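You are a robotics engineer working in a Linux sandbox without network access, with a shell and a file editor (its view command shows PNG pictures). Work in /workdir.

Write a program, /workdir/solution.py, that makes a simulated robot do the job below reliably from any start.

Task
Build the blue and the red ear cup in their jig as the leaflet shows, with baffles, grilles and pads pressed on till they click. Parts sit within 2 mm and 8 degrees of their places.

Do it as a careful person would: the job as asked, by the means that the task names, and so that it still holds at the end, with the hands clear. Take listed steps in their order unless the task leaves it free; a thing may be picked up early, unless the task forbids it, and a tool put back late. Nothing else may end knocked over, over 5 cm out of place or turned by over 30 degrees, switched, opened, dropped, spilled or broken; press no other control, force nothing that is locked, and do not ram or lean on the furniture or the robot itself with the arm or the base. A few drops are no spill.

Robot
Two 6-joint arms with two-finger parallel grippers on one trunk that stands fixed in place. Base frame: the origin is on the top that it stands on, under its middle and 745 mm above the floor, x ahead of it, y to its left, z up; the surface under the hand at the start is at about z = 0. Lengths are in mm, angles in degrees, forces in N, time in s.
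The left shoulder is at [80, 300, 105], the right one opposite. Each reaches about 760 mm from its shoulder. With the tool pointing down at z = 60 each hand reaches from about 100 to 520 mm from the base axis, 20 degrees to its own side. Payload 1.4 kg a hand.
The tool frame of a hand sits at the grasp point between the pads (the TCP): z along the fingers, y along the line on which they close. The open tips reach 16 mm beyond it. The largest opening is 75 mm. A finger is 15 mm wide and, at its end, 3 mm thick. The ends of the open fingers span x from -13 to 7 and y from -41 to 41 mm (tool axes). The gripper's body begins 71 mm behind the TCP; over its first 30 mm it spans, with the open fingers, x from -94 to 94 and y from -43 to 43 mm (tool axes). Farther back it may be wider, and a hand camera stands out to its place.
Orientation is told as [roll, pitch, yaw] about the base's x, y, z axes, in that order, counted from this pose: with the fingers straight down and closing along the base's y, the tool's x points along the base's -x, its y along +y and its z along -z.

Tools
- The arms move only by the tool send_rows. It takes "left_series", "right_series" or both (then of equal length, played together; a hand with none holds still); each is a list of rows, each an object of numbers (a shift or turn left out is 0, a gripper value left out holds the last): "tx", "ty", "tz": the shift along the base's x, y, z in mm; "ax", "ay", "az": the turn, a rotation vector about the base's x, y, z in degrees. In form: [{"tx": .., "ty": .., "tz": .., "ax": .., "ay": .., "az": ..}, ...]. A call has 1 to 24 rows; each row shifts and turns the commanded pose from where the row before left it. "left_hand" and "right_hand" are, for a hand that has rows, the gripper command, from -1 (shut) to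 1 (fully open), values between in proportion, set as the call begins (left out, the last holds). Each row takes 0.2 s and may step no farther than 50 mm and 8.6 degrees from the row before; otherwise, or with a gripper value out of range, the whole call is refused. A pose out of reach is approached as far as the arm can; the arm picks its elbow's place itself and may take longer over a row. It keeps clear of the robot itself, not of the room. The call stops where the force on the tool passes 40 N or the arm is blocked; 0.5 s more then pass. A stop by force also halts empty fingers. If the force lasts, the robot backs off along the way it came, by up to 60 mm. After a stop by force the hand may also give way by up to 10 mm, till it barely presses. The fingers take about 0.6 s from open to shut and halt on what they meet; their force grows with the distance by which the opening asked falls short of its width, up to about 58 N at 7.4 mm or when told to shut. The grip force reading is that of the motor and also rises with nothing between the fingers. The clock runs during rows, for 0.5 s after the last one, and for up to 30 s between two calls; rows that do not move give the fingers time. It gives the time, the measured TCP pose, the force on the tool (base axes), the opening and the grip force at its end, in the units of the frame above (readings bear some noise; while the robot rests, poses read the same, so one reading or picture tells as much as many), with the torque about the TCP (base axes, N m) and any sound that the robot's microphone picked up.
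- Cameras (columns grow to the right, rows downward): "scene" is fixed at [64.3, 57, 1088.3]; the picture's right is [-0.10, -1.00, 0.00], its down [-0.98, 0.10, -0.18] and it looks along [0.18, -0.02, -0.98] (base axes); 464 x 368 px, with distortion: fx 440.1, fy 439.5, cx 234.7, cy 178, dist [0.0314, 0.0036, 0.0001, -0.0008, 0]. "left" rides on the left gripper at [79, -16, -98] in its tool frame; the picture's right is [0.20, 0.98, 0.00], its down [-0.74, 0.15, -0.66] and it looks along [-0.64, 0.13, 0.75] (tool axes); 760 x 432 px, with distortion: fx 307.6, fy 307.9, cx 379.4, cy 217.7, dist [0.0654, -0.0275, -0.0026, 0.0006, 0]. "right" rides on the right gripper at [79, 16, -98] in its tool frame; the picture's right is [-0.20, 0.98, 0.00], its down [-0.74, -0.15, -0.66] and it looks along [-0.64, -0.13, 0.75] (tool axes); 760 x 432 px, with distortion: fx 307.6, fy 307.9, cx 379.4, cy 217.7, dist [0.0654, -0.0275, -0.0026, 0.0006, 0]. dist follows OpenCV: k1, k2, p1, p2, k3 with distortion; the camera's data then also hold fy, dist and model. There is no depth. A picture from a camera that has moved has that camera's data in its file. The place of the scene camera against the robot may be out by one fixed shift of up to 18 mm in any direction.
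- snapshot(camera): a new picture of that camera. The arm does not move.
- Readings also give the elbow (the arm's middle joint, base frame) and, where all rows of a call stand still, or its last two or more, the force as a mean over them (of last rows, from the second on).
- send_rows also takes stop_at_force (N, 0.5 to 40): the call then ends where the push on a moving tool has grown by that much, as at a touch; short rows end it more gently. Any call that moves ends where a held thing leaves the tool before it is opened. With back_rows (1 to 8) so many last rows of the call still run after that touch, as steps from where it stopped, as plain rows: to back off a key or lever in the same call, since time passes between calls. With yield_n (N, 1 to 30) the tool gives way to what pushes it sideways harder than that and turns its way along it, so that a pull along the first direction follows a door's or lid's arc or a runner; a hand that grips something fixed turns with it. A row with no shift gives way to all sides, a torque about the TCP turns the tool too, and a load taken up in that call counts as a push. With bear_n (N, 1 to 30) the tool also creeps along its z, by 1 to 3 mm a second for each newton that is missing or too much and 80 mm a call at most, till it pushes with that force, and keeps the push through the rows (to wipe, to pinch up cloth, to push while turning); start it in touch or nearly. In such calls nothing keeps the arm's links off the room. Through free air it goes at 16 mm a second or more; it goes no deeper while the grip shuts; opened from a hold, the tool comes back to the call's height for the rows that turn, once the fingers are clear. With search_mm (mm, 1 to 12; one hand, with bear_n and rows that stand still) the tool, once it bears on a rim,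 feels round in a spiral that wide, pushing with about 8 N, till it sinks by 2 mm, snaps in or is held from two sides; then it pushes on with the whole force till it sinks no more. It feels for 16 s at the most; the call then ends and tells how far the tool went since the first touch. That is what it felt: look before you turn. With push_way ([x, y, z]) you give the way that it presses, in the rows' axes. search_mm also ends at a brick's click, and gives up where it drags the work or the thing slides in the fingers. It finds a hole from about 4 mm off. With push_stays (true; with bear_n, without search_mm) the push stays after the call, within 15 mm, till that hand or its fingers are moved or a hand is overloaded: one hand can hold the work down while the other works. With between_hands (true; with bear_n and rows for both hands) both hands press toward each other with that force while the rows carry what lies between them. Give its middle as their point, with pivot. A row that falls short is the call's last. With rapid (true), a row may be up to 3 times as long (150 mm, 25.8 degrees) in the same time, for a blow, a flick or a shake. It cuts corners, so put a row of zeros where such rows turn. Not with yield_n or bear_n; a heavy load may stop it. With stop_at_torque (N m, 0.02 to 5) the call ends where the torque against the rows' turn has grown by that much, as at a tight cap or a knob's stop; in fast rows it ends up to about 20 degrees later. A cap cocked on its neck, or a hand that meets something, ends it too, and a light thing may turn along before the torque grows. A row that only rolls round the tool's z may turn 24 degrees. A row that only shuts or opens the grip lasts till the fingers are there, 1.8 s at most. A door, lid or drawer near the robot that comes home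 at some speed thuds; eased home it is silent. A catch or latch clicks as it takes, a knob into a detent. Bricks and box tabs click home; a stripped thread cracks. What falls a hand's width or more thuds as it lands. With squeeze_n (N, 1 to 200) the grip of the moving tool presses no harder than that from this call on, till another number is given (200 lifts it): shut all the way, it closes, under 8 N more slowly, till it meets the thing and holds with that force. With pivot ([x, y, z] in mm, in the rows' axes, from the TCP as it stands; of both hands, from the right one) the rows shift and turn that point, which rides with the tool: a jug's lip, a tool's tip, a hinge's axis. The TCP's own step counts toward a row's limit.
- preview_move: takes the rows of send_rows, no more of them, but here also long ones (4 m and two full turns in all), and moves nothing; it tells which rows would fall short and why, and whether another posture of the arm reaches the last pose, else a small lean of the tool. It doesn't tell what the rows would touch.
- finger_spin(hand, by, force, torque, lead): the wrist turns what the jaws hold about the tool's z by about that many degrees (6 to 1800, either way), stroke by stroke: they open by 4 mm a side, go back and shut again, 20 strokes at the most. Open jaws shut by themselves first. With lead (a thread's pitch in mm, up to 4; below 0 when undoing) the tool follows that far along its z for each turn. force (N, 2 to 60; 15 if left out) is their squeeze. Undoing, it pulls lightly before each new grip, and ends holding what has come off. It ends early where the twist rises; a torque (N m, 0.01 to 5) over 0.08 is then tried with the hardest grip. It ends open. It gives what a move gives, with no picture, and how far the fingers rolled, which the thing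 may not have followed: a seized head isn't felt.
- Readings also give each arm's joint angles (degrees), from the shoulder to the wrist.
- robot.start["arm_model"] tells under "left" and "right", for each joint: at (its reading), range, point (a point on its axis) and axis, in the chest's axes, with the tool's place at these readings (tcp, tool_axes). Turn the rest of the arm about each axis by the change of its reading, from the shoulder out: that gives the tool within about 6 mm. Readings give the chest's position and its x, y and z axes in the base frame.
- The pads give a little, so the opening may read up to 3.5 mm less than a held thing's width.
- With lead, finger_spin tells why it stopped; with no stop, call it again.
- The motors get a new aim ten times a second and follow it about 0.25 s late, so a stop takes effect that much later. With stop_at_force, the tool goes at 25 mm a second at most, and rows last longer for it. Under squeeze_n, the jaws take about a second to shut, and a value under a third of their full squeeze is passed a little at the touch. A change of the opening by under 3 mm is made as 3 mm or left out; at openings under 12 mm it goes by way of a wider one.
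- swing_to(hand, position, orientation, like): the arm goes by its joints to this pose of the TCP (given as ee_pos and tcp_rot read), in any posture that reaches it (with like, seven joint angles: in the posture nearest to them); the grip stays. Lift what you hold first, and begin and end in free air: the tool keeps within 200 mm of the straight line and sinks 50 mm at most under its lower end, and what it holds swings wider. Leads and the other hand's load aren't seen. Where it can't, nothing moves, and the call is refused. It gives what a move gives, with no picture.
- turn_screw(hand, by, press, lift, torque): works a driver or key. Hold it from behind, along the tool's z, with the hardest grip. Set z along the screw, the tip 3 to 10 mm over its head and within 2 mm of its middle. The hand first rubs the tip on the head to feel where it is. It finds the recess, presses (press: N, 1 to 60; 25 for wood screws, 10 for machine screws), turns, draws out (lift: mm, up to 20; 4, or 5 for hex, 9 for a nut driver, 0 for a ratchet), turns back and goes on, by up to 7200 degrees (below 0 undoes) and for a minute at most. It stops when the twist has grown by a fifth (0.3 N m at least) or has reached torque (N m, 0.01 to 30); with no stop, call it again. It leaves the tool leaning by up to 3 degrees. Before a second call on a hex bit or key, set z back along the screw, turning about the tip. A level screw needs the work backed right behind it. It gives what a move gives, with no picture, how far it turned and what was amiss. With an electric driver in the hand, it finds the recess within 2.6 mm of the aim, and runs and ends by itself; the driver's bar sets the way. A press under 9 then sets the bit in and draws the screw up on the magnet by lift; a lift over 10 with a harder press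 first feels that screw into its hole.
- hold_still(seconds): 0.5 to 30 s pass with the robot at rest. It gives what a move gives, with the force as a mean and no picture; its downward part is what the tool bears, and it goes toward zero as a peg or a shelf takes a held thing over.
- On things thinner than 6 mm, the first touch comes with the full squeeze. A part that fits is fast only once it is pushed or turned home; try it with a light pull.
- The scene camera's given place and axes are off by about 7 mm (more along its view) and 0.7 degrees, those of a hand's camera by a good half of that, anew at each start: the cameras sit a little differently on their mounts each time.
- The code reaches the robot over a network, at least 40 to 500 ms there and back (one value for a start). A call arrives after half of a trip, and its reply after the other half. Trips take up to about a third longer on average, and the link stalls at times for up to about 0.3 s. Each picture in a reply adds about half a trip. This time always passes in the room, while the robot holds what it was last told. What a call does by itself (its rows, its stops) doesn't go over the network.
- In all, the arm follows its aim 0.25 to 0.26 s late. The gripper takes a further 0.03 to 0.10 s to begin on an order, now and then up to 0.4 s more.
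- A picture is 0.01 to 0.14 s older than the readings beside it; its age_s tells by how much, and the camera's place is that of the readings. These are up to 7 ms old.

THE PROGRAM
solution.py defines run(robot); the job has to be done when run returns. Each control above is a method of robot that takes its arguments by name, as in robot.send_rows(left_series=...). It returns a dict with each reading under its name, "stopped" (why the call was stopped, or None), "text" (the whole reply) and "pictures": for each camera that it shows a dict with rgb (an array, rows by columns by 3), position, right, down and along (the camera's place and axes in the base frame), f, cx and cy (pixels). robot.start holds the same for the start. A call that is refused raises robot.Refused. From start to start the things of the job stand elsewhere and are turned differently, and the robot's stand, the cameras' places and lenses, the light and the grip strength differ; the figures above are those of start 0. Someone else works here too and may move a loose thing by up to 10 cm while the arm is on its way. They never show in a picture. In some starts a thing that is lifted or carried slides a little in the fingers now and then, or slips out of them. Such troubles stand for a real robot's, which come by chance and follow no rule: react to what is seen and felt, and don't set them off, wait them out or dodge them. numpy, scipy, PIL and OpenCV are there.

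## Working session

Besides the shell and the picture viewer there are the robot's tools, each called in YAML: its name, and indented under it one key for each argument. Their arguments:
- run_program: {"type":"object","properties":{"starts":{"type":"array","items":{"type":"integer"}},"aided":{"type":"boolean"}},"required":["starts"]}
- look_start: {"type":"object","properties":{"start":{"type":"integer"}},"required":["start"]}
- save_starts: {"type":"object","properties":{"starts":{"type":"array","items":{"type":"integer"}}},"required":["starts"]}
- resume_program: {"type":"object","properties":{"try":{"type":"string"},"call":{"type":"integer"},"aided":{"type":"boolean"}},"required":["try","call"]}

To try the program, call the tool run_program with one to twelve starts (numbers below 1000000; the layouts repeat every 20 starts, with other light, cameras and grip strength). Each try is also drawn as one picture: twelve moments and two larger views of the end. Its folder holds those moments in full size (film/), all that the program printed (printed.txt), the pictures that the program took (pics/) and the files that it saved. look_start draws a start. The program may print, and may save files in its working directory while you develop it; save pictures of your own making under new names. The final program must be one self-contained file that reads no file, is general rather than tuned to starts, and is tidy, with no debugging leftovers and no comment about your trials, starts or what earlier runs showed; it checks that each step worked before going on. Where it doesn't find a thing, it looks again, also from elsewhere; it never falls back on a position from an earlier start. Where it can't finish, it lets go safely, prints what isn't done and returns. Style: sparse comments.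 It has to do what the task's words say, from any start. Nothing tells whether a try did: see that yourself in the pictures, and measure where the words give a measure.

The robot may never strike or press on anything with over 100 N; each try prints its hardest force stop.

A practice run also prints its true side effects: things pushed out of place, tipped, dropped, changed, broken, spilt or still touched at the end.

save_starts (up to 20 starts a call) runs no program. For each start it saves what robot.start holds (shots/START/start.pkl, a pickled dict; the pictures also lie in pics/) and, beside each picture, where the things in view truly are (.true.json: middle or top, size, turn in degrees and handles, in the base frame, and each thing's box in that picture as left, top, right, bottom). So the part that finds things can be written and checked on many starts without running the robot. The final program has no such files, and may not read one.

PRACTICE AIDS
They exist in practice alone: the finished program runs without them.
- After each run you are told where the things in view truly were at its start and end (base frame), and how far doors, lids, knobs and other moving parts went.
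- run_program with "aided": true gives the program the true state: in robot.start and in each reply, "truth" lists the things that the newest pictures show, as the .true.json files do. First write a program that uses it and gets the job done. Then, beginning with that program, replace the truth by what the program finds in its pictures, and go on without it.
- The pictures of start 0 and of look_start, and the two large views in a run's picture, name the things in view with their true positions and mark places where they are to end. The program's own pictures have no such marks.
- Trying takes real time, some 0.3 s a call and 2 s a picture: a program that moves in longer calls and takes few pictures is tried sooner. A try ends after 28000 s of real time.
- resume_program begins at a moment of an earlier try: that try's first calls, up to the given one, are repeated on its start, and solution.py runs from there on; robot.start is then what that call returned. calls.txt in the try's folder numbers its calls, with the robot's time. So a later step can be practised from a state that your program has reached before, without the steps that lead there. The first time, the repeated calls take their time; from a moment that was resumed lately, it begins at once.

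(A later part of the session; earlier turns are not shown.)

```bash
cd /workdir; cat src/a_base.py src/b_arm.py
```

```text
"""Builds the blue and the red ear cup in their jig, in the order of the leaflet."""
import heapq
from functools import cached_property

import cv2
import numpy as np
from scipy.ndimage import distance_transform_edt, gaussian_filter1d
from scipy.optimize import lsq_linear
from scipy.spatial.transform import Rotation

X, Y, Z = np.eye(3)


class Trouble(Exception):
    """A step went wrong, but can be tried again."""


def trace(*what):  # DEV
    pass  # DEV


def unit(v):
    return v / (np.linalg.norm(v, axis=-1, keepdims=True) + 1e-12)


def turn(degrees):
    return cv2.Rodrigues(np.radians(np.asarray(degrees, float)))[0]


def turn_of(R):
    return Rotation.from_matrix(R).as_rotvec(degrees=True)


def frame(R=None, p=(0, 0, 0)):
    T = np.eye(4)
    T[:3, 3] = p
    if R is not None:
        T[:3, :3] = R
    return T


def inverse(T):
    return frame(T[:3, :3].T, -T[:3, :3].T @ T[:3, 3])


def apply(T, points):
    return np.asarray(points) @ T[:3, :3].T + T[:3, 3]


def shifted(T, v):
    return frame(T[:3, :3], T[:3, 3] + v)


def nudged(T, step):
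    """T shifted by step[:3] and turned about its own origin by step[3:]."""
    return frame(turn(step[3:]) @ T[:3, :3], T[:3, 3] + step[:3])


def step_between(A, B):
    return np.r_[B[:3, 3] - A[:3, 3], turn_of(B[:3, :3] @ A[:3, :3].T)]


def levelled(T, place=None):
    return frame(turn_onto(T[:3, 2], Z) @ T[:3, :3], T[:3, 3] if place is None else place)


def angle_between(a, b):
    return np.degrees(np.arccos(np.clip(unit(a) @ unit(b), -1, 1)))


def turn_onto(a, b):
    axis = np.cross(a, b)
    return turn(unit(axis if np.linalg.norm(axis) > 1e-9 else X) * angle_between(a, b))


def nearest_rotation(M):
    u, _, v = np.linalg.svd(np.array(M, float))
    return u @ v


def hand_axes(heading, lean=0.0):
    """Fingers down, the camera facing the heading, the tips leaning that way."""
    return turn(Z * heading) @ turn(-Y * lean) @ np.diag([-1.0, 1.0, -1.0])


def ramp(value, low, high):
    return np.clip((value - low) / (high - low), 0, 1)


def ring(radius, z=0.0, count=48):
    a = np.arange(count) * 2 * np.pi / count
    return np.c_[radius * np.cos(a), radius * np.sin(a), np.full(count, float(z))]


def spread(corners, counts, inset=0.08):
    """Points and directions along a chain of straight edges."""
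    corners = np.array(corners, float)
    points, ways = [], []
    for a, b, count in zip(corners, corners[1:], counts):
        t = inset + (1 - 2 * inset) * (np.arange(count) + 0.5) / count
        points.append(a + t[:, None] * (b - a))
        ways.append(np.tile(unit(b - a), (count, 1)))
    return np.vstack(points), np.vstack(ways)


# ---------------------------------------------------------------- arms

JOINTS = [0, 1, 3, 4, 5, 6]
# Degrees by which a motor's aim has to lead its joint, for either way.
FRICTION = np.array([[-0.42, -1.25, -0.95, -0.6, -0.62, -0.6], [0.38, 0.8, 0.8, 0.65, 0.58, 0.6]])
BREAKAWAY = 1.5  # the most that the shoulder needs to start downward
SCATTER = np.array([0.12, 0.2, 0.2, 0.12, 0.12, 0.15])
TAP_YIELD = np.array([0.26, 0.56, 0.47, 0.33, 0.34, 0.33])
TAP_LIMIT = np.array([3.2, 3.2, 3.2, 4, 4, 4])
# A link lags behind its motor by the backlash, and by a share of the motor's lead.
BACKLASH = np.array([0.075, 0.01, 0.025, 0.025, 0.02, 0.01])
FLEX = np.array([0.35, 0.066, 0.03, 0.063, 0.09, 0.13])
LAG = BACKLASH + FLEX * np.ptp(FRICTION, axis=0) / 2
STIFFNESS = np.array([1.05, 1.05, 1.05, 0.13, 0.13, 0.13])  # N m for each degree of lead
FULL_GAP = 75.0
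TIP = 16.0
# Spread of an arm's unknown errors: joint zeros, lag, sag, tool and foot (shift, turn).
ERROR_SPREAD = np.r_[0.6, 0.7, 0.7, 4, 2, 2.5, [0.3] * 6, [0.25] * 4,
                     0.7, 0.7, 1.2, [0.3] * 3, [25.0] * 3, 0.25, 0.9]
SAG = np.array([0.3, 0.35, 0.95, 0.8])  # degrees that the shoulder, elbow and wrist joints give under their load


def row_of(step):
    return dict(zip(("tx", "ty", "tz", "ax", "ay", "az"), map(float, step)))


class Arm:
    """One arm: its readings, its true pose as calibrated, and moves that allow for its friction."""

    def __init__(self, robot, side):
        self.robot, self.side = robot, side
        self.sign = 1 if side == "left" else -1
        start = robot.start
        model = start["arm_model"][side]
        chest = np.array(start["chest position"]) * Z
        self.zero = np.array(model["at"])[JOINTS]
        self.limits = np.array(model["range"])[JOINTS].T
        self.pivots = np.array(model["point"])[JOINTS] + chest
        self.axes = unit(np.array(model["axis"])[JOINTS])
        self.rest = frame(nearest_rotation(np.array(model["tool_axes"]).T), model["tcp"] + chest)
        self.foot = self.pivots[0] * [1, 1, 0]
        self.given_mount = inverse(self.rest) @ camera_frame(start["pictures"][side])
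        self.mount = self.given_mount.copy()
        self.errors = np.zeros(len(ERROR_SPREAD))
        self.gains = np.ones(3, np.float32)
        self.local = np.eye(4)
        self.lead = FRICTION.copy()
        self.slack = np.zeros(6)
        self.angles = self.zero.copy()
        self.read(start)
        self.aim = self.angles.copy()
        self.commanded, self.unsure = self.chain(self.aim)[0], False
        self.held = self.dropped = self.in_hand = self.width = self.parked = None
        self.snaps, self.calibrated = 0, False

    def chain(self, angles):
        """The tool's pose, its change per degree of each joint, and the joints' places."""
        R, t = np.eye(3), np.zeros(3)
        axes, pivots = np.empty((6, 3)), np.empty((6, 3))
        for i in range(6):
            axes[i], pivots[i] = R @ self.axes[i], R @ self.pivots[i] + t
            R = R @ turn(self.axes[i] * (angles[i] - self.zero[i]))
            t = pivots[i] - R @ self.pivots[i]
        T = frame(R, t) @ self.rest
        return T, np.vstack([np.radians(np.cross(axes, T[:3, 3] - pivots)).T, axes.T]), pivots

    def modelled(self, angles, lag, errors):
        T, J, pivots = self.chain(angles)
        reach = [np.linalg.norm((p - self.foot)[:2]) for p in (pivots[1], pivots[2], pivots[4])]
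        links = angles + errors[:6] - lag * (1 + errors[6:12])
        wrist = np.sum(J[3:].T * np.cross(Z, apply(T, [-40, 0, -120]) - pivots), 1)[3:5] / 100
        links[1:5] += (SAG + errors[12:16]) * np.r_[(reach[1] + 2 * reach[2]) / 800 - 1, (reach[2] - reach[1]) / 300 - 1, wrist]
        T = self.chain(links)[0] @ nudged(np.eye(4), errors[16:22])
        return nudged(frame(p=self.foot), np.r_[errors[22:], 0]) @ shifted(T, -self.foot)

    def pose_at(self, angles, lag=0.0):
        return self.local @ self.modelled(angles, lag, self.errors)

    @property
    def lag(self):
        lead = self.aim - self.ease()
        return BACKLASH * self.slack + FLEX * np.r_[np.clip(lead[0], -0.5, 0.5), lead[1:]]

    @property
    def pose(self):
        return self.pose_at(self.angles, self.lag)

    @property
    def heading(self):
        return np.degrees(np.arctan2(-self.pose[0, 1], self.pose[1, 1]))

    def distance_to(self, place):
        return np.linalg.norm((place - self.foot)[:2])

    def solve(self, target, angles):
        """Joint angles for a true pose, and their distance from the joints' ends (below 0: out of reach)."""
        weight, angles = np.r_[1, 1, 1, 3, 3, 3], angles.copy()
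        for _ in range(25):
            miss = step_between(self.pose_at(angles), target) * weight
            if np.abs(miss).max() < 0.03:
                return angles, min((angles - self.limits[0]).min(), (self.limits[1] - angles).min())
            J = self.chain(angles)[1] * weight[:, None]
            change = np.linalg.solve(J.T @ J + 0.01 * np.eye(6), J.T @ miss)
            angles += change * min(1, 30 / np.abs(change).max())
        return angles, -99.0

    def nearest(self, target, angles):
        """Joint angles that come nearest to a pose; at the joints' ends the tool leans rather than strays."""
        weight, angles = np.r_[1, 1, 1, 0.7, 0.7, 0.7], self.within_limits(angles, 1.3)
        for _ in range(12):
            miss = step_between(self.pose_at(angles), target) * weight
            J = np.vstack([self.chain(angles)[1] * weight[:, None], 0.1 * np.eye(6)])
            change = lsq_linear(J, np.r_[miss, np.zeros(6)], self.limits + [[1.2], [-1.2]] - angles, "bvls").x
            angles = angles + change * min(1, 15 / (np.abs(change).max() + 1e-9))
            if np.abs(change).max() < 0.01:
                break
        return angles

    def follow(self, angles):
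        self.slack = np.clip(self.slack + (angles - self.angles) / BACKLASH, -1, 1)
        self.angles = angles

    def refine(self, angles, seen, weight):
        """Joint angles that agree with both the given ones and a pose of the tool."""
        T, J, _ = self.chain(angles)
        J = J * weight[:, None]
        return angles + np.linalg.solve(J.T @ J + np.eye(6), J.T @ (step_between(T, seen) * weight))

    def read(self, reply, path=()):
        side, self.reply = self.side, reply
        R = Rotation.from_euler("xyz", reply[side + "_tcp_rot"], degrees=True).as_matrix() @ hand_axes(0)
        angles = self.refine(np.array(reply[side + "_joint angles"])[JOINTS],
                             frame(R, reply[side + "_ee_pos"]), np.r_[1, 1, 1, 0.7, 0.7, 0.7])
        for via in path:
            self.follow(np.where(np.abs(via - angles) > 0.7, via, self.angles))
        self.follow(angles)
        self.gap = reply[side + "_finger_gap"]
        self.force = np.array(reply[side + "_contact_force"])
        self.moment = np.array(reply[side + "_moment"])

    def rows_to(self, aims):
        """Rows that lead the commanded pose through these aims; the robot counts shifts in tenths of a millimetre."""
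        rows = []
        for aim in aims:
            following = self.chain(aim)[0]
            step = step_between(self.commanded, following)
            for left in range(int(max(np.linalg.norm(step[:3]) / 49, np.linalg.norm(step[3:]) / 8.5)) + 1, 0, -1):
                step = step_between(self.commanded, following) / left
                step = np.r_[step[:3].round(1), step[3:].round(2)]
                self.commanded = nudged(self.commanded, step)
                rows.append(row_of(step))
        return rows

    def listen(self, reply):
        self.snaps += any(line.startswith("heard") and ("snap" in line or "click" in line) for line in reply["text"].splitlines())
        return reply

    def within_limits(self, angles, margin=0.3):
        return np.clip(angles, self.limits[0] + margin, self.limits[1] - margin)

    def send(self, aims, path=(), gap=None, **options):
        """Commands these motor aims, one row each; tells why they were not reached, if so."""
        if gap is not None:
            options[self.side + "_hand"] = float(np.clip(2 * gap / FULL_GAP - 1, -1, 1))
        before = self.angles  # DEV
        aims = self.within_limits(np.array(aims))
        rows, upset = self.rows_to(aims), None
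        while rows and not upset:
            reply = self.robot.send_rows(**{self.side + "_series": rows[:24]}, **options)
            rows, upset = rows[24:], reply["stopped"] or ("out of reach" if "out of reach" in reply["text"] else None)
            self.listen(reply)
        self.read(reply, () if upset else path)
        self.aim = aims[-1]
        trace("send", self, aims, before, reply, options)  # DEV
        if upset:
            self.aim, self.commanded, self.unsure = self.angles.copy(), self.chain(self.angles)[0], True
            if not reply["stopped"]:
                self.regain()
            elif self.held and "left the tool" in upset:
                self.held.pose = self.pose @ self.in_hand
                self.held, self.dropped = None, self.held
                raise Trouble("a %s has slipped out" % self.dropped.kind)
        return upset

    def regain(self):
        """Makes the commanded pose known again; the robot changes it where the arm falls short."""
        side, reply, here = self.side, self.reply, self.chain(self.angles)[0]
        outward = unit((here[:3, 3] - self.foot) * [1, 1, 0])
        for shift in (0 * Z, 4 * Z, 8 * Z + 4 * outward, 8 * Z - 4 * outward, 30 * Z):
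            try:
                swung = self.robot.swing_to(hand=side, position=list(map(float, reply[side + "_ee_pos"] + shift)),
                                            orientation=reply[side + "_tcp_rot"], like=reply[side + "_joint angles"])
            except self.robot.Refused:
                continue
            self.aim, self.commanded, self.unsure = self.angles, shifted(here, shift), False
            for _ in range(3):
                self.aim = self.refine(self.aim, self.commanded, np.full(6, 10.0))
            self.read(swung)
            trace("regained", side, shift, (self.aim - self.angles).round(2))  # DEV
            return

    def aims_for(self, path, care=0.0):
        """Motor aims that lead each joint by its friction, so that it comes to rest on the path."""
        aims, last = [], self.angles
        way = np.zeros(6)
        for angles in path:
            way = np.where(np.abs(angles - last) > 0.02, np.sign(angles - last), way)
            lead = np.where(way > 0, self.lead[1], np.where(way < 0, self.lead[0], self.lead.mean(0)))
            aims.append(self.within_limits(angles + lead + way * (LAG - care * SCATTER)))
            last = angles
        return aims, way

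    def learn(self, before, way):
        lead = self.aim - self.angles
        for j in np.flatnonzero(way):
            k = int(way[j] > 0)
            if (self.angles[j] - before[j]) * way[j] > 0.15 or (lead[j] - self.lead[k, j]) * way[j] > 0:
                self.lead[k, j] += 0.5 * (np.clip(lead[j], FRICTION[k, j] - 0.55, FRICTION[k, j] + 0.55) - self.lead[k, j])

    def run(self, path, gap=None, rest=0, care=0.0):
        """Follows a path of joint angles."""
        for i in range(0, len(path), 14):
            part = path[i:i + 14]
            aims, way = self.aims_for(part, care)
            aims += aims[-1:] * (rest if i + 14 >= len(path) else 0)
            before = self.angles if len(part) < 3 else part[-3]
            upset = self.send(aims, part, gap)
            if not upset:
                self.learn(before, way)
            elif upset != "out of reach" or np.abs(self.angles - part[-1]).max() > 4:
                raise Trouble("the %s arm was stopped (%s)" % (self.side, upset))

    def sweep(self, start, end):
        """Joint angles along an even turn of all joints."""
        fine = [self.chain(start + (end - start) * t)[0] for t in np.linspace(0, 1, 7)]
        steps = np.array([step_between(a, b) for a, b in zip(fine, fine[1:])])
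        count = int(6 * max(np.linalg.norm(steps[:, :3], axis=1).max() / 38,
                            np.linalg.norm(steps[:, 3:], axis=1).max() / 7.3)) + 1
        return [start + (end - start) * (i + 1) / count for i in range(count)]

    def allowed(self, aims):
        """Whether the robot would follow these aims without meeting itself, its fingers as open as they are."""
        poses = [self.chain(a)[0] for a in [self.aim] + aims[::-(len(aims) // 23 + 1)][::-1]]
        rows = [row_of(step_between(a, b)) for a, b in zip(poses, poses[1:])]
        return "every row is in reach" in self.robot.preview_move(**{self.side + "_series": rows})["text"]

    def move(self, target, pace=30.0, **options):
        """Takes the tool along a straight line."""
        begin, path = self.pose_at(self.angles), [self.angles]
        step = step_between(begin, target)
        count = int(max(np.linalg.norm(step[:3]) / pace, np.linalg.norm(step[3:]) / 6)) + 1
        for i in range(count):
            path.append(self.nearest(nudged(begin, step * (i + 1) / count), path[-1]))
        self.run(path[1:], **options)

    def ease(self):
        """The motor aims at which no joint is inclined to creep."""
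        return self.angles + FRICTION.mean(0)

    def tap(self, change, boost=0.0):
        """Turns joints by small angles with a short pulse, which is surer than a step against friction."""
        way = np.sign(change)
        wanted = np.abs(change) + (1 - self.slack * way) * BACKLASH
        outstretched = 0.55 * ramp(-self.angles[2], -120, -75) * np.eye(6)[1]
        pulse = way * np.minimum(np.ptp(FRICTION, axis=0) / 2 + 0.15 + outstretched + wanted / TAP_YIELD + boost, TAP_LIMIT)
        return self.send([self.ease() + pulse, self.ease() + 0.5 * change])

    def settle(self, target, point=TIP * Z, across=0.5, along=0.7, tilt=1.5, twist=3.0, tries=9):
        """Edges on till a point of the tool is where the target puts it; the wrist does the finest part."""
        tolerance = np.r_[across, across, along, tilt, tilt, twist]
        offset, boost = frame(p=point), np.zeros(6)
        for attempt in range(tries + 1):
            now = self.pose @ offset
            miss = step_between(now, target @ offset) / tolerance
            worst = max(np.hypot(*miss[:2]), abs(miss[2]), np.hypot(*miss[3:5]), abs(miss[5]))
            if worst < 1 + 0.06 * attempt or attempt == tries:
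                break
            J = self.chain(self.angles)[1]
            J[:3] += np.radians(np.cross(J[3:].T, now[:3, :3] @ point)).T
            J /= tolerance[:, None]
            options = []
            for bits in range(1, 64):
                used = [j for j in range(6) if bits >> j & 1]
                change = np.zeros(6)
                change[used] = np.linalg.lstsq(J[:, used], miss, rcond=None)[0]
                scatter = (0.04 + 0.2 * np.abs(change[used]))
                options.append((np.sum((J @ change - miss) ** 2) + np.sum((J[:, used] * scatter) ** 2), bits, change))
            change, before = 0.85 * min(options)[2], self.angles
            boost = np.where(boost * change > 0, boost, 0)
            if self.tap(change, np.abs(boost)):
                break
            stuck = (self.angles - before) * np.sign(change) < 0.3 * np.abs(change)
            boost = np.where(stuck, boost + 0.3 * np.sign(change), 0)
        if attempt == tries:
            self.regain()
        trace("settle", self.side, attempt, (miss * tolerance).round(2))  # DEV
        return worst

    def sink(self, most, step=4.0):
        """Lowers the hand by the shoulder alone till it leans lightly on something; False if it sinks this far instead."""
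        lever = -np.degrees(self.chain(self.angles)[1][2, 1]) / 1000
        firm, stride = BREAKAWAY + 2.5 * lever / STIFFNESS[1], np.degrees(step / 1000 / lever)
        aim, lowest, stuck = self.ease(), self.pose[2, 3] - most, False
        aim[1] = self.angles[1] + FRICTION[1, 1]
        while not stuck and self.pose[2, 3] > lowest:
            before, last, aim = self.pose[2, 3], aim, aim.copy()
            aim[1] = min(aim[1] + stride, self.angles[1] + firm)
            leaning = aim[1] > self.angles[1] + firm - 0.01
            stuck = self.send([(last + aim) / 2, aim, aim]) or (leaning and before - self.pose[2, 3] < 0.4)
            trace("dipped", round(before - self.pose[2, 3], 2), round(aim[1] - self.angles[1], 2))  # DEV
        return bool(stuck)

    def bear(self, force, point=TIP * Z, rows=4):
        """Pushes straight down at a point of the tool, with about this force beyond the joints' friction."""
        T, J, _ = self.chain(self.angles)
        torque = -force * np.degrees(J[2] + np.radians(np.cross(J[3:].T, T[:3, :3] @ point))[:, 2]) / 1000
        lead = torque / STIFFNESS
        aim = self.ease() + lead + np.clip(lead, -1, 1) * np.ptp(FRICTION, axis=0) / 2
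        return self.send([self.aim + (aim - self.aim) * min(i / rows, 1) for i in range(1, rows + 3)])

    def drift(self, point):
        """How a point moves for each millimetre that the hand sinks."""
        T, J, _ = self.chain(self.angles)
        way = J[:3, 1] + np.radians(np.cross(J[3:, 1], point - self.pose[:3, 3]))
        return way / -way[2]

    def fingers(self, gap, rest=3, **options):
        """Opens or shuts the hand, the joints at ease where they stand."""
        self.send([self.ease()] * rest, gap=gap, **options)

    def widen(self, gap):
        if not self.held and self.gap < gap - 3:
            self.fingers(gap, rest=4)

    def look(self):
        data = self.listen(self.robot.snapshot(camera=self.side))["pictures"][self.side]
        self.follow(self.refine(self.angles, camera_frame(data) @ inverse(self.given_mount), np.r_[0.5, 0.5, 0.5, 1, 1, 1]))
        picture = Picture(data, self)
        trace("picture", picture, data)  # DEV
        return picture
```

```bash
cd /workdir; cat src/f_find.py src/g_survey.py
```

```text
# ---------------------------------------------------------------- finding things

CELL = 2.0
TABLE_HALF, TABLE_DEPTH = 605.0, 445.0  # the top's extent, from the jig's middle
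BOARD_TOP, POST_TOP, POST_RADIUS, CARTON_TOP = 6.0, 14.0, 18.0, 110.0
LEAFLET_HALF, LEAFLET_SLOPE, LEAFLET_TOP = 210.0, 2.75, 270.0
# What each kind of part looks like from above, at which heights, and the radius of its hollow.
LOOKS = {"baffle": (None, (18, 10), -1), "shell": (None, (18,), -1), "pad": ("black", (10,), 13), "driver": ("gold", (10,), -1),
         "grille": ("rough", (18, 10), -1), "board": ("green", (10,), 7), "lens": ("snow", (18, 10), -1)}


def disc(radius, hole=-1.0):
    steps = np.arange(-int(radius / CELL) - 1, int(radius / CELL) + 2) * CELL
    distance = np.hypot(steps[:, None], steps)
    return np.float32((distance <= radius) & (distance > hole))


def mean_over(layer, mask):
    return cv2.filter2D(np.float32(layer), -1, mask / mask.sum(), borderType=cv2.BORDER_CONSTANT)


class Plan:
    """Pictures laid onto a level: how much each cell looks like each material."""

    def __init__(self, pictures, low, high, z, materials):
        xs, ys = np.arange(low[0], high[0], CELL), np.arange(low[1], high[1], CELL)
        self.cells = np.stack(np.broadcast_arrays(xs[:, None], ys, z), -1)
        self.mean, self.most = ({m: np.zeros(self.cells.shape[:2], np.float32) for m in materials} for _ in range(2))
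        self.weight = np.zeros(self.cells.shape[:2], np.float32)
        for picture in pictures:
            rays = np.float32(self.cells - picture.pose[:3, 3])
            lengths = np.linalg.norm(rays, axis=-1)
            near = (rays @ np.float32(picture.pose[:3, 2]) > 0.5 * lengths) & (rays[..., 2] < -0.38 * lengths)
            pixels = picture.project(self.cells[near])
            shown = picture.shows(pixels)
            near[near] = shown
            colours = picture.colours(pixels[shown])
            weight = (250 * rays[near, 2] / lengths[near] ** 2) ** 2
            self.weight[near] += weight
            for material in materials:
                value = (picture.sample(picture.roughness(), pixels[shown]) * likeness("shaded", colours)
                         if material == "rough" else likeness(material, colours))
                self.mean[material][near] += weight * value
                self.most[material][near] = np.maximum(self.most[material][near], value)
        for material in materials:
            self.mean[material] /= self.weight + 1e-3

    def peaks(self, score, apart, count):
        score, found = score.copy(), []
        while len(found) < count and score.max() > 0.06:
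            place = self.cells[np.unravel_index(np.argmax(score), score.shape)]
            found.append((score.max(), place))
            score[np.linalg.norm(self.cells - place, axis=-1) < apart] = 0
        return found


class Ground:
    """Heights of the top and of all that stands fixed on it; without pictures, the worst that is likely."""

    def __init__(self, jig, pictures=(), doubt=0.0):
        self.low, high = np.array([-140.0, jig[1, 3] - 720]), np.array([860, jig[1, 3] + 720])
        plan = Plan(pictures, self.low, high, BOARD_TOP, ("mat", "wood"))
        self.cells = plan.cells
        x, y = plan.cells[..., 0], plan.cells[..., 1]
        u, v = np.moveaxis(apply(inverse(jig), plan.cells)[..., :2], -1, 0)
        self.mat, wood = (mean_over(plan.most[m], disc(3)) > 0.6 for m in ("mat", "wood"))
        self.wood = wood & ~self.mat & (u < 170)
        self.plate = (np.abs(u) < JIG_HALF[0] + 1) & (np.abs(v) < JIG_HALF[1] + 1)
        self.unknown = ~(self.mat | wood | self.plate)
        nearest = tuple(distance_transform_edt(~(self.mat | wood), return_distances=False, return_indices=True))
        self.level = np.float32(np.where(self.plate, JIG_TOP, BOARD_TOP * self.wood[nearest]))
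        self.fixed = self.level.copy()
        from_nest = np.hypot(u, np.abs(v) - NEST_Y["blue"])
        self.fixed[(from_nest > NEST_INNER - 2) & (from_nest < NEST_OUTER + 1)] = JIG_TOP + NEST_HEIGHT
        wide = cv2.morphologyEx(np.uint8(~self.mat), cv2.MORPH_OPEN, np.ones((36, 36), np.uint8)) > 0
        self.fixed[wide & (u > 240) & (np.abs(v) > 340)] = CARTON_TOP
        self.fixed[(x < 100) & (np.abs(np.abs(y) - 300) < 104)] = 12
        self.fixed[np.hypot(x - 60, np.abs(y) - 300) < 45] = 130
        self.fixed[np.hypot(x, y) < 58] = 50
        self.fixed[np.hypot(x, y) < 30] = 900
        self.fixed[(np.abs(v) > TABLE_HALF - 4 - doubt) | (u > TABLE_DEPTH - 4)] = 900
        foot = self.find_leaflet(u > 110) if pictures else jig @ frame(p=135 * X)
        u, v = np.moveaxis(apply(inverse(foot), self.cells)[..., :2], -1, 0)
        under = (u > -4) & (np.abs(v) < LEAFLET_HALF + (8 if pictures else 100))
        self.fixed[under] = np.maximum(self.fixed, np.minimum(20 + LEAFLET_SLOPE * u, LEAFLET_TOP))[under]
        self.snug, self.padded = (cv2.dilate(self.fixed, np.uint8(disc(margin))) for margin in (4, 12))

    def find_leaflet(self, beyond):
        """The foot of the standing leaflet, a long straight edge beyond the jig."""
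        steps = np.arange(-15, 16) * CELL, np.arange(-125, 126) * CELL
        window = np.stack(np.broadcast_arrays(steps[0][:, None], steps[1], 0), -1)
        covered, best = np.float32(~self.mat & ~self.wood & beyond), (-1, None)
        for yaw in np.arange(-12, 12.1, 1.5):
            u, v = np.moveaxis(apply(frame(turn(-Z * yaw)), window)[..., :2], -1, 0)
            inside = (u > 0) & (u < 8) & (np.abs(v) < LEAFLET_HALF)
            outside = (u > -14) & (u < 8) & (np.abs(v) < LEAFLET_HALF + 30) & ~inside
            score = mean_over(covered, np.float32(inside)) - mean_over(covered, np.float32(outside))
            score[self.cells[..., 0] > 660] = 0
            place = np.unravel_index(np.argmax(score), score.shape)
            if score[place] > best[0]:
                best = score[place], frame(turn(Z * yaw), self.cells[place])
        trace("leaflet", best[0], best[1][:3, 3], turn_of(best[1][:3, :3]))  # DEV
        return best[1]

    def account_for(self, part):
        """The top is bare where a part hid it, but for the post that it may rest on."""
        distance = np.linalg.norm((self.cells - part.middle)[..., :2], axis=-1)
        self.unknown &= distance > part.shape.radius + 9
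        if part.lowest > BOARD_TOP + 4 and part.kind in ("baffle", "grille") and not self.at(self.plate, part.middle):
            self.unknown |= distance < POST_RADIUS

    def gap_under(self, part):
        rims = apply(part.pose, part.shape.rims[:, :3])
        return np.percentile(rims[:, 2] - self.at(self.level, rims), 2)

    def at(self, layer, points):
        index = np.clip(np.rint((np.asarray(points)[..., :2] - self.low) / CELL).astype(int), 0, np.array(layer.shape) - 1)
        return layer[index[..., 0], index[..., 1]]


def good_views(pictures, middle, radius, count):
    """The pictures that show a place best, from sides that differ."""
    rated = []
    for picture in pictures:
        ray = unit(picture.pose[:3, 3] - middle)
        if ray[2] > 0.4 and -ray @ picture.pose[:3, 2] > 0.55:
            shown = picture.shows(picture.project(middle + ring(radius + 3, 0, 12))).mean()
            if shown > 0.6:
                rated.append([shown ** 3 * picture.scale_at(middle) * ray[2], ray, picture])
    chosen = []
    while rated and len(chosen) < count:
        _, ray, picture = rated.pop(int(np.argmax([r[0] for r in rated])))
        chosen.append(picture)
        for other in rated:
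            other[0] *= 1 - 0.6 * ramp(other[1] @ ray, 0.7, 1.0)
    return chosen


def likely_axes(kind, level_only):
    """Ways in which a part may lie."""
    if level_only:
        return [turn(Z * yaw) for yaw in ((0, 45, 90, 135) if kind == "board" else (0,))]
    tilts = {"lens": (45, 90, 135, 180), "driver": (20, 35), "board": (20,)}.get(kind, (15,))
    return [turn(turn(Z * way) @ X * tilt) @ R for tilt in tilts for way in range(0, 360, {90: 24, 180: 360}.get(tilt, 60))
            for R in likely_axes(kind, True)[::2]]


def hole_agrees(lens, views):
    """From 0 to 1: whether the views show a dark hole in the one end of a lens, and none in the other."""
    votes, weights = [0.5], [0.1]
    for picture, shift in zip(views, lens.shifts):
        facing = unit(picture.pose[:3, 3] - lens.middle) @ lens.pose[:3, 2]
        z, radius = (lens.shape.height, 6.4) if facing > 0 else (0, 3.8)
        hole, face = (picture.colours(picture.project(apply(lens.pose, ring(r, z, 8)) + shift)).sum(-1) + 20 for r in (1.3, radius))
        dark = ramp(np.median(face) / np.mean(hole), 1.1, 1.3)
        votes.append(dark if facing > 0 else 1 - dark)
        weights.append(ramp(abs(facing), 0.3, 0.6))
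    return np.average(votes, weights=weights)


def fit_at(kind, colour, place, pictures, gap_under, others):
    """The best fit of a part about a place, with its agreement."""
    shape = SHAPES[kind]
    views = good_views(pictures, place, shape.radius, 5)
    others = [p for p in others if np.linalg.norm(p.middle - place) < 75]

    def rough(R, middle, lift=0.0):
        part = Part(kind, colour, frame(R, middle - R[:, 2] * shape.height / 2))
        part.pose[2, 3] += lift - gap_under(part)
        part.fit(views[:3], (6, 3.5), [10, 10, 3, 6, 6, 20], others)
        return part.fit(views[:3], (2,), [5, 5, 3, 8, 8, 10], others)

    def fine(part):
        part.fit(views, (3, 2), [5, 5, 4, 10, 10, 10], others)
        part.fit(views, (1.5, 1.5), [5, 5, 4, 10, 10, 10], others)
        part.agreement *= 1 - ramp(abs(gap_under(part) - 3), 7, 16)
        if kind == "lens":
            part.agreement *= 0.6 + 0.4 * ramp(hole_agrees(part, views), 0.1, 0.6)
        return part

    def ranked(parts):
        return sorted(parts, key=lambda p: -p.agreement)

    if not views:
        return None
    tried = [rough(R, place, lift) for lift in {"baffle": (8, 0), "grille": (6, 0)}.get(kind, (0,)) for R in likely_axes(kind, True)]
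    best = ranked(tried)[0]
    if best.agreement < 0.6 or kind in ("lens", "board"):
        middles = [place] if best.agreement < 0.35 else [place, best.middle] if kind == "lens" else [best.middle]
        tried += [rough(R, middle) for middle in middles for R in likely_axes(kind, False)]
    best = ranked(fine(part) for part in ranked(tried)[:5])[0]
    for _ in range(2):
        if 0.33 < best.agreement < 0.6:
            steps = np.vstack([np.eye(6), -np.eye(6)]) * [2.5, 2.5, 2.5, 14, 14, 20]
            best = ranked([best] + [fine(Part(kind, colour, nudged(best.pose, step))) for step in steps])[0]
    return best


def look_alike(kind, colour, plan, free, on_plate):
    """How much each free cell looks like the middle of this kind of part."""
    radius, (material, _, hole) = SHAPES[kind].radius, LOOKS[kind]
    if kind == "lens" and plan.cells[0, 0, 2] > 15:
        # On the pale jig it stands out only by its dark hole and its bright top.
        light = cv2.GaussianBlur(plan.mean["light"], (0, 0), 0.5)
        round_hole = np.min([np.roll(light, step[:2], (0, 1)) for step in np.rint(ring(3, 0, 8)).astype(int)], 0)
        top = mean_over(light, disc(7)) - cv2.dilate(mean_over(light, disc(3)), np.uint8(disc(15, 12)))
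        return free * on_plate * np.maximum(1.5 * (round_hole - light), 0.5 + top)
    if kind == "lens":
        free = free & ~on_plate
    layer = plan.mean[colour or material] * free
    score = mean_over(layer, disc(radius, hole)) - 0.6 * mean_over(layer, disc(radius + 14, radius + 5))
    if kind == "board":
        green = plan.mean["mat"] * free
        score += mean_over((1 - green) * free * (plan.weight > 0.05), disc(5)) * mean_over(green, disc(14, 9)) ** 2
    return free * score


def likely_places(kind, colour, plans, ground, known, count):
    """The places that look most like this kind of part."""
    radius, rated, places = SHAPES[kind].radius, [], []
    for plan in (plans[z] for z in LOOKS[kind][1]):
        free = ground.at(ground.padded, plan.cells) < 25
        for part in known:
            free &= np.linalg.norm((plan.cells - part.middle)[..., :2], axis=-1) > part.shape.radius + 1
        rated += plan.peaks(look_alike(kind, colour, plan, free, ground.at(ground.plate, plan.cells)), radius + 5, count)
    for _, place in sorted(rated, key=lambda r: -r[0]):
        if all(np.linalg.norm((place - other)[:2]) > radius for other in places):
            places.append(place)
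    return places


def find_parts(wanted, pictures, ground, known, low, high):
    """Looks for the wanted (kind, colour) pairs in a window of the top; the known parts are left out."""
    plans = {10: Plan(pictures, low, high, 10, ("snow", "green", "mat", "gold", "black", "rough", "blue", "red")),
             18: Plan(pictures, low, high, 18, ("light", "rough", "blue", "red"))}
    found = []
    for kind, colour in sorted(set(wanted), key=lambda w: (list(LOOKS).index(w[0]), w[1])):
        count, fits = wanted.count((kind, colour)), []
        for place in likely_places(kind, colour, plans, ground, known + found, count + 4):
            if sum(p.agreement > 0.68 for p in fits) >= count:
                break
            part = fit_at(kind, colour, place, pictures, ground.gap_under, known + found)
            trace("fit", kind, colour, place, part and (round(part.agreement, 2), part.middle.round(1), round(part.tilt)))  # DEV
            if part is not None and part.agreement > 0.38 and ground.at(ground.padded, part.middle) < 25 and all(
                    np.linalg.norm((part.middle - p.middle)[:2]) > NEST_OUTER + part.shape.radius / 3 for p in known if p.cup):
                fits.append(part)
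        for part in sorted(fits, key=lambda p: -p.agreement):
            apart = [np.linalg.norm(part.middle - p.middle) / max(part.shape.radius, p.shape.radius) for p in known + found]
            if count and min(apart, default=1) > 0.7:
                found.append(part)
                count -= 1
    return found


# ---------------------------------------------------------------- getting about

AROUND = unit(np.array([[x, y, z] for x in (-1, 0, 1) for y in (-1, 0, 1) for z in (-1, 0, 1) if x or y or z], float))
FINGER_SKIN = np.array([[x, y, z] for z in (16, 13, 9, 4, -3, -11.5, -20, -30, -43)
                        for x in np.linspace(-6.5 - 0.874 * (16 - z), 6, 5)
                        for y in (0, np.interp(-z, [-16, 11.5, 43], [2.8, 7.6, 20.6]))])
HAND_SKIN = np.vstack([[[x, y, z] for x in (-94, -70, -46, -23, 0) for y in (-44, -22, 0, 22, 44) for z in (-71, -100)],
                       ring(44, -130, 12) - 44 * X, [79, 0, -104] + AROUND * [28, 44, 28]])


def finger_skin(gap):
    return np.vstack([finger_points(FINGER_SKIN, gap, side) for side in (1, -1)])


def hand_skin(gap):
    return np.vstack([HAND_SKIN, [[x, side * (gap / 2 + 27), -72] for x in (-94, -70, -46, -23, 4) for side in (1, -1)]])


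def arm_skin(arm, angles):
    """Points on the wrist and the links."""
    pivots = arm.chain(angles)[2]
    balls = [(pivots[5], 42), (pivots[4], 55), (pivots[3], 50), (pivots[2], 50)]
    balls += [(pivots[2] + t * (pivots[3] - pivots[2]), 40) for t in (0.25, 0.5, 0.75)]
    return np.vstack([middle + radius * AROUND for middle, radius in balls])


class Bench:
    """The two arms, what is known about the things before them, and ways that keep clear of them."""

    def __init__(self, robot):
        self.robot = robot
        self.arms = [Arm(robot, side) for side in ("left", "right")]
        self.jig = None
        self.ground = Ground(frame(p=(245, 0, JIG_TOP)), doubt=135)
        self.pictures, self.parts, self.covered, self.lost, self.failed = [], [], [], [], []

    def other(self, arm):
        return self.arms[1 - self.arms.index(arm)]

    def room_at(self, points, leave_out=()):
        """The least distance of these points from the parts."""
        room = 12.0
        low, high = points.min(0) - 45, points.max(0) + 45
        for part in self.parts:
            if part not in leave_out and np.all(part.pose[:3, 3] > low) and np.all(part.pose[:3, 3] < high):
                room = min(room, part.shape.distance(apply(inverse(part.pose), points)).min())
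        return room

    def bulk_clears(self, points, leave_out=(), narrowly=False):
        heights = self.ground.at(self.ground.snug if narrowly else self.ground.padded, points)
        return np.all(points[:, 2] > heights + 8) and self.room_at(points, leave_out) > 6

    def posture_clears(self, arm, angles, gap, room):
        tool, held = arm.pose_at(angles), [arm.held] if arm.held else []
        bulk = np.vstack([apply(tool, hand_skin(gap)), arm_skin(arm, angles)])
        tips = [finger_skin(gap)] + [apply(arm.in_hand, part.shape.rims[::3, :3]) for part in held]
        other = self.other(arm)
        near = np.linalg.norm(bulk[:, None] - apply(other.pose, [[0, 0, -20], [-40, 0, -100], [70, 0, -100], [-70, 0, -170]]), axis=-1)
        tips = apply(tool, np.vstack(tips))
        return (near.min() > 80 and self.bulk_clears(bulk, held) and self.room_at(tips, held) > room
                and np.all(tips[:, 2] > np.maximum(self.ground.at(self.ground.padded, tips) + room, 3 * room)))

    def raised(self, arm, angles, by):
        """A posture about so much higher, and drawn in a little."""
        start = arm.pose_at(angles)
        return arm.nearest(shifted(start, by * (Z - 0.15 * unit((start[:3, 3] - arm.foot) * [1, 1, 0]))), angles)

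    def route(self, arm, angles, gap):
        """The lowest way by the joints to a posture that keeps clear of everything, or None."""
        heights = [arm.chain(a)[0][2, 3] for a in (arm.angles, angles)]
        lowest = max(70, min(heights))
        for level in [lowest] + [z for z in (85, 100, 120, 150, 200) if z > lowest + 8]:
            ends = [self.raised(arm, a, level - z) if level > z + 3 else a for a, z in zip((arm.angles, angles), heights)]
            across = arm.sweep(*ends)
            fine = ends[0] + np.linspace(0, 1, 2 * len(across) + 1)[1:-1, None] * (ends[1] - ends[0])
            if all(self.posture_clears(arm, a, gap, 11) for a in fine):
                path = (arm.sweep(arm.angles, ends[0]) if ends[0] is not arm.angles else []) + across
                path += arm.sweep(ends[1], angles) if ends[1] is not angles else []
                if arm.allowed(arm.aims_for(path)[0]):
                    return path
        return None

    def reach(self, arm, target, like=None):
        """Joint angles for a pose and their distance from the joints' ends."""
        if like is None:
            out = target[:3, 3] - arm.foot
            bearing = np.degrees(np.arctan2(out[1], out[0]))
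            twist = (np.degrees(np.arctan2(-target[0, 1], target[1, 1])) - bearing + 180) % 360 - 180
            if abs(twist) > 135 or np.hypot(*out[:2]) > 680:
                return arm.angles, -99.0
            like = np.array([bearing * arm.axes[0, 2], 35, 85, 55, 90, twist * np.sign(arm.axes[5, 2])])
        return arm.solve(target, like)

    def go(self, arm, target, gap=None):
        """Takes the hand to a pose over the top; False if there is no clear way."""
        if any(each.unsure for each in self.arms):
            for each in self.arms:
                each.regain()
        arm.local = np.eye(4)
        angles, margin = self.reach(arm, target)
        widest, path = max(arm.gap, gap or 0), None
        if margin > 1.5 and self.posture_clears(arm, angles, widest, 0):
            arm.widen(widest)
            path = self.route(arm, angles, widest)
        if path:
            arm.run(path, gap=gap, rest=2)
        trace("go", arm.side, target[:3, 3].round(), margin, path and len(path))  # DEV
        return bool(path)

    def visit(self, arm, distance, bearing, height, twist, lean, gap=None):
        """Goes to a place given from the arm's foot, or as near to it as there is room."""
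        for back in range(4):
            inward = max(bearing, 0) * back / 3
            way = turn(Z * (bearing - inward) * arm.sign)
            target = frame(way @ turn(-Y * (lean + 4 * back)) @ hand_axes(min(twist + inward, 90) * arm.sign),
                           arm.foot + way @ [max(distance - 18 * back, 190), 0, height])
            if self.go(arm, target, gap):
                return True
        return False

    def park(self, arm):
        if arm.parked is not arm.angles and self.visit(arm, *PARKING):
            arm.parked = arm.angles


# Places to look from, for the left arm: distance and bearing from its foot, height, the hand's turn, its lean.
OVERVIEW = [(300, -25, 185, -10, 10), (250, -50, 175, 0, 6), (290, -35, 170, -35, 6), (330, -15, 165, -50, 8)]
ROUND = [(260, -40, 150, -85, 0), (200, -65, 150, -10, 0), (190, -25, 150, 0, 0), (190, 15, 150, 0, 0),
         (200, 55, 150, 0, 0), (270, 40, 150, 75, 0), (330, 30, 165, 0, 8), (350, 0, 165, 0, 10),
         (350, -25, 165, 20, 10), (350, -45, 165, 25, 10), (300, 5, 150, -80, 0), (300, -10, 150, 80, 0)]
PARKING = (210, 35, 140, 0, 0)
# Views of the jig for the calibration: the hand's offset along its heading, height, turn and lean.
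JIG_VIEWS = [(30, 110, 0, 0), (40, 130, 50, 4), (-20, 90, 10, 22), (40, 130, -50, 4), (30, 150, -15, 18), (10, 85, 80, 0)]


def view_jig(bench, picture, rough):
    """Measures the jig in a picture, for the calibration."""
    if rough:
        score, guess = spot_jig(picture)
        if score < 0.015:
            return None
        pose, information, count, share = fit_jig(picture, guess, (12, 8, 5, 3, 2, 2), [20, 20, 20, 5, 5, 5])
    else:
        pose, information, count, share = fit_jig(picture, bench.jig, (8, 5, 3, 2, 2), [5, 5, 5, 1.5, 1.5, 1.5])
    trace("jig", picture.arm.side, rough and round(score, 3), count, round(share, 2), pose[:3, 3].round(1), turn_of(pose[:3, :3]).round(1))  # DEV
    if count < 90 or share < 0.45:
        return None
    picture.jig_view = (inverse(picture.pose) @ pose, information)
    return pose


def get_bearings(bench, arm):
    """Finds the fingers and the jig with this arm's camera and calibrates the arm."""
    taken = [arm.look() for station in OVERVIEW if bench.visit(arm, *station, gap=FULL_GAP)]
    find_camera_mount(arm, taken)
    for picture in taken:
        picture.update()
    found = [view_jig(bench, picture, True) for picture in taken]
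    for station in ROUND[:3] + ROUND[7:]:
        if all(pose is None for pose in found) and bench.visit(arm, *station, gap=0):
            taken.append(arm.look())
            found.append(view_jig(bench, taken[-1], True))
    found = [pose for pose in found if pose is not None]
    if not found:
        raise Trouble("the jig was not found")
    if bench.jig is None:
        bench.jig = frame(turn(Z * turn_of(found[0][:3, :3])[2]), np.r_[found[0][:2, 3], JIG_TOP])
    bench.pictures += taken
    bench.jig = calibrate(bench.arms, bench.pictures, bench.jig)
    bench.ground = Ground(bench.jig, doubt=10)
    out = bench.jig[:3, 3] - arm.foot
    bearing = np.degrees(np.arctan2(out[1], out[0])) * arm.sign
    for ahead, height, twist, lean in JIG_VIEWS:
        place = out + turn(Z * (bearing + twist) * arm.sign) @ (ahead * X)
        if bench.visit(arm, min(np.hypot(*place[:2]), 400), np.degrees(np.arctan2(place[1], place[0])) * arm.sign,
                       height, twist, lean, gap=0):
            picture = arm.look()
            bench.pictures.append(picture)
            if view_jig(bench, picture, False) is None:
                view_jig(bench, picture, True)
            bench.jig = calibrate(bench.arms, bench.pictures, bench.jig)
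    balance_colours(arm, [p for p in bench.pictures if p.arm is arm and p.jig_view is not None], bench.jig)


def look_round(bench, arm):
    taken = [arm.look() for station in ROUND if bench.visit(arm, *station, gap=0)]
    bench.park(arm)
    return taken
```

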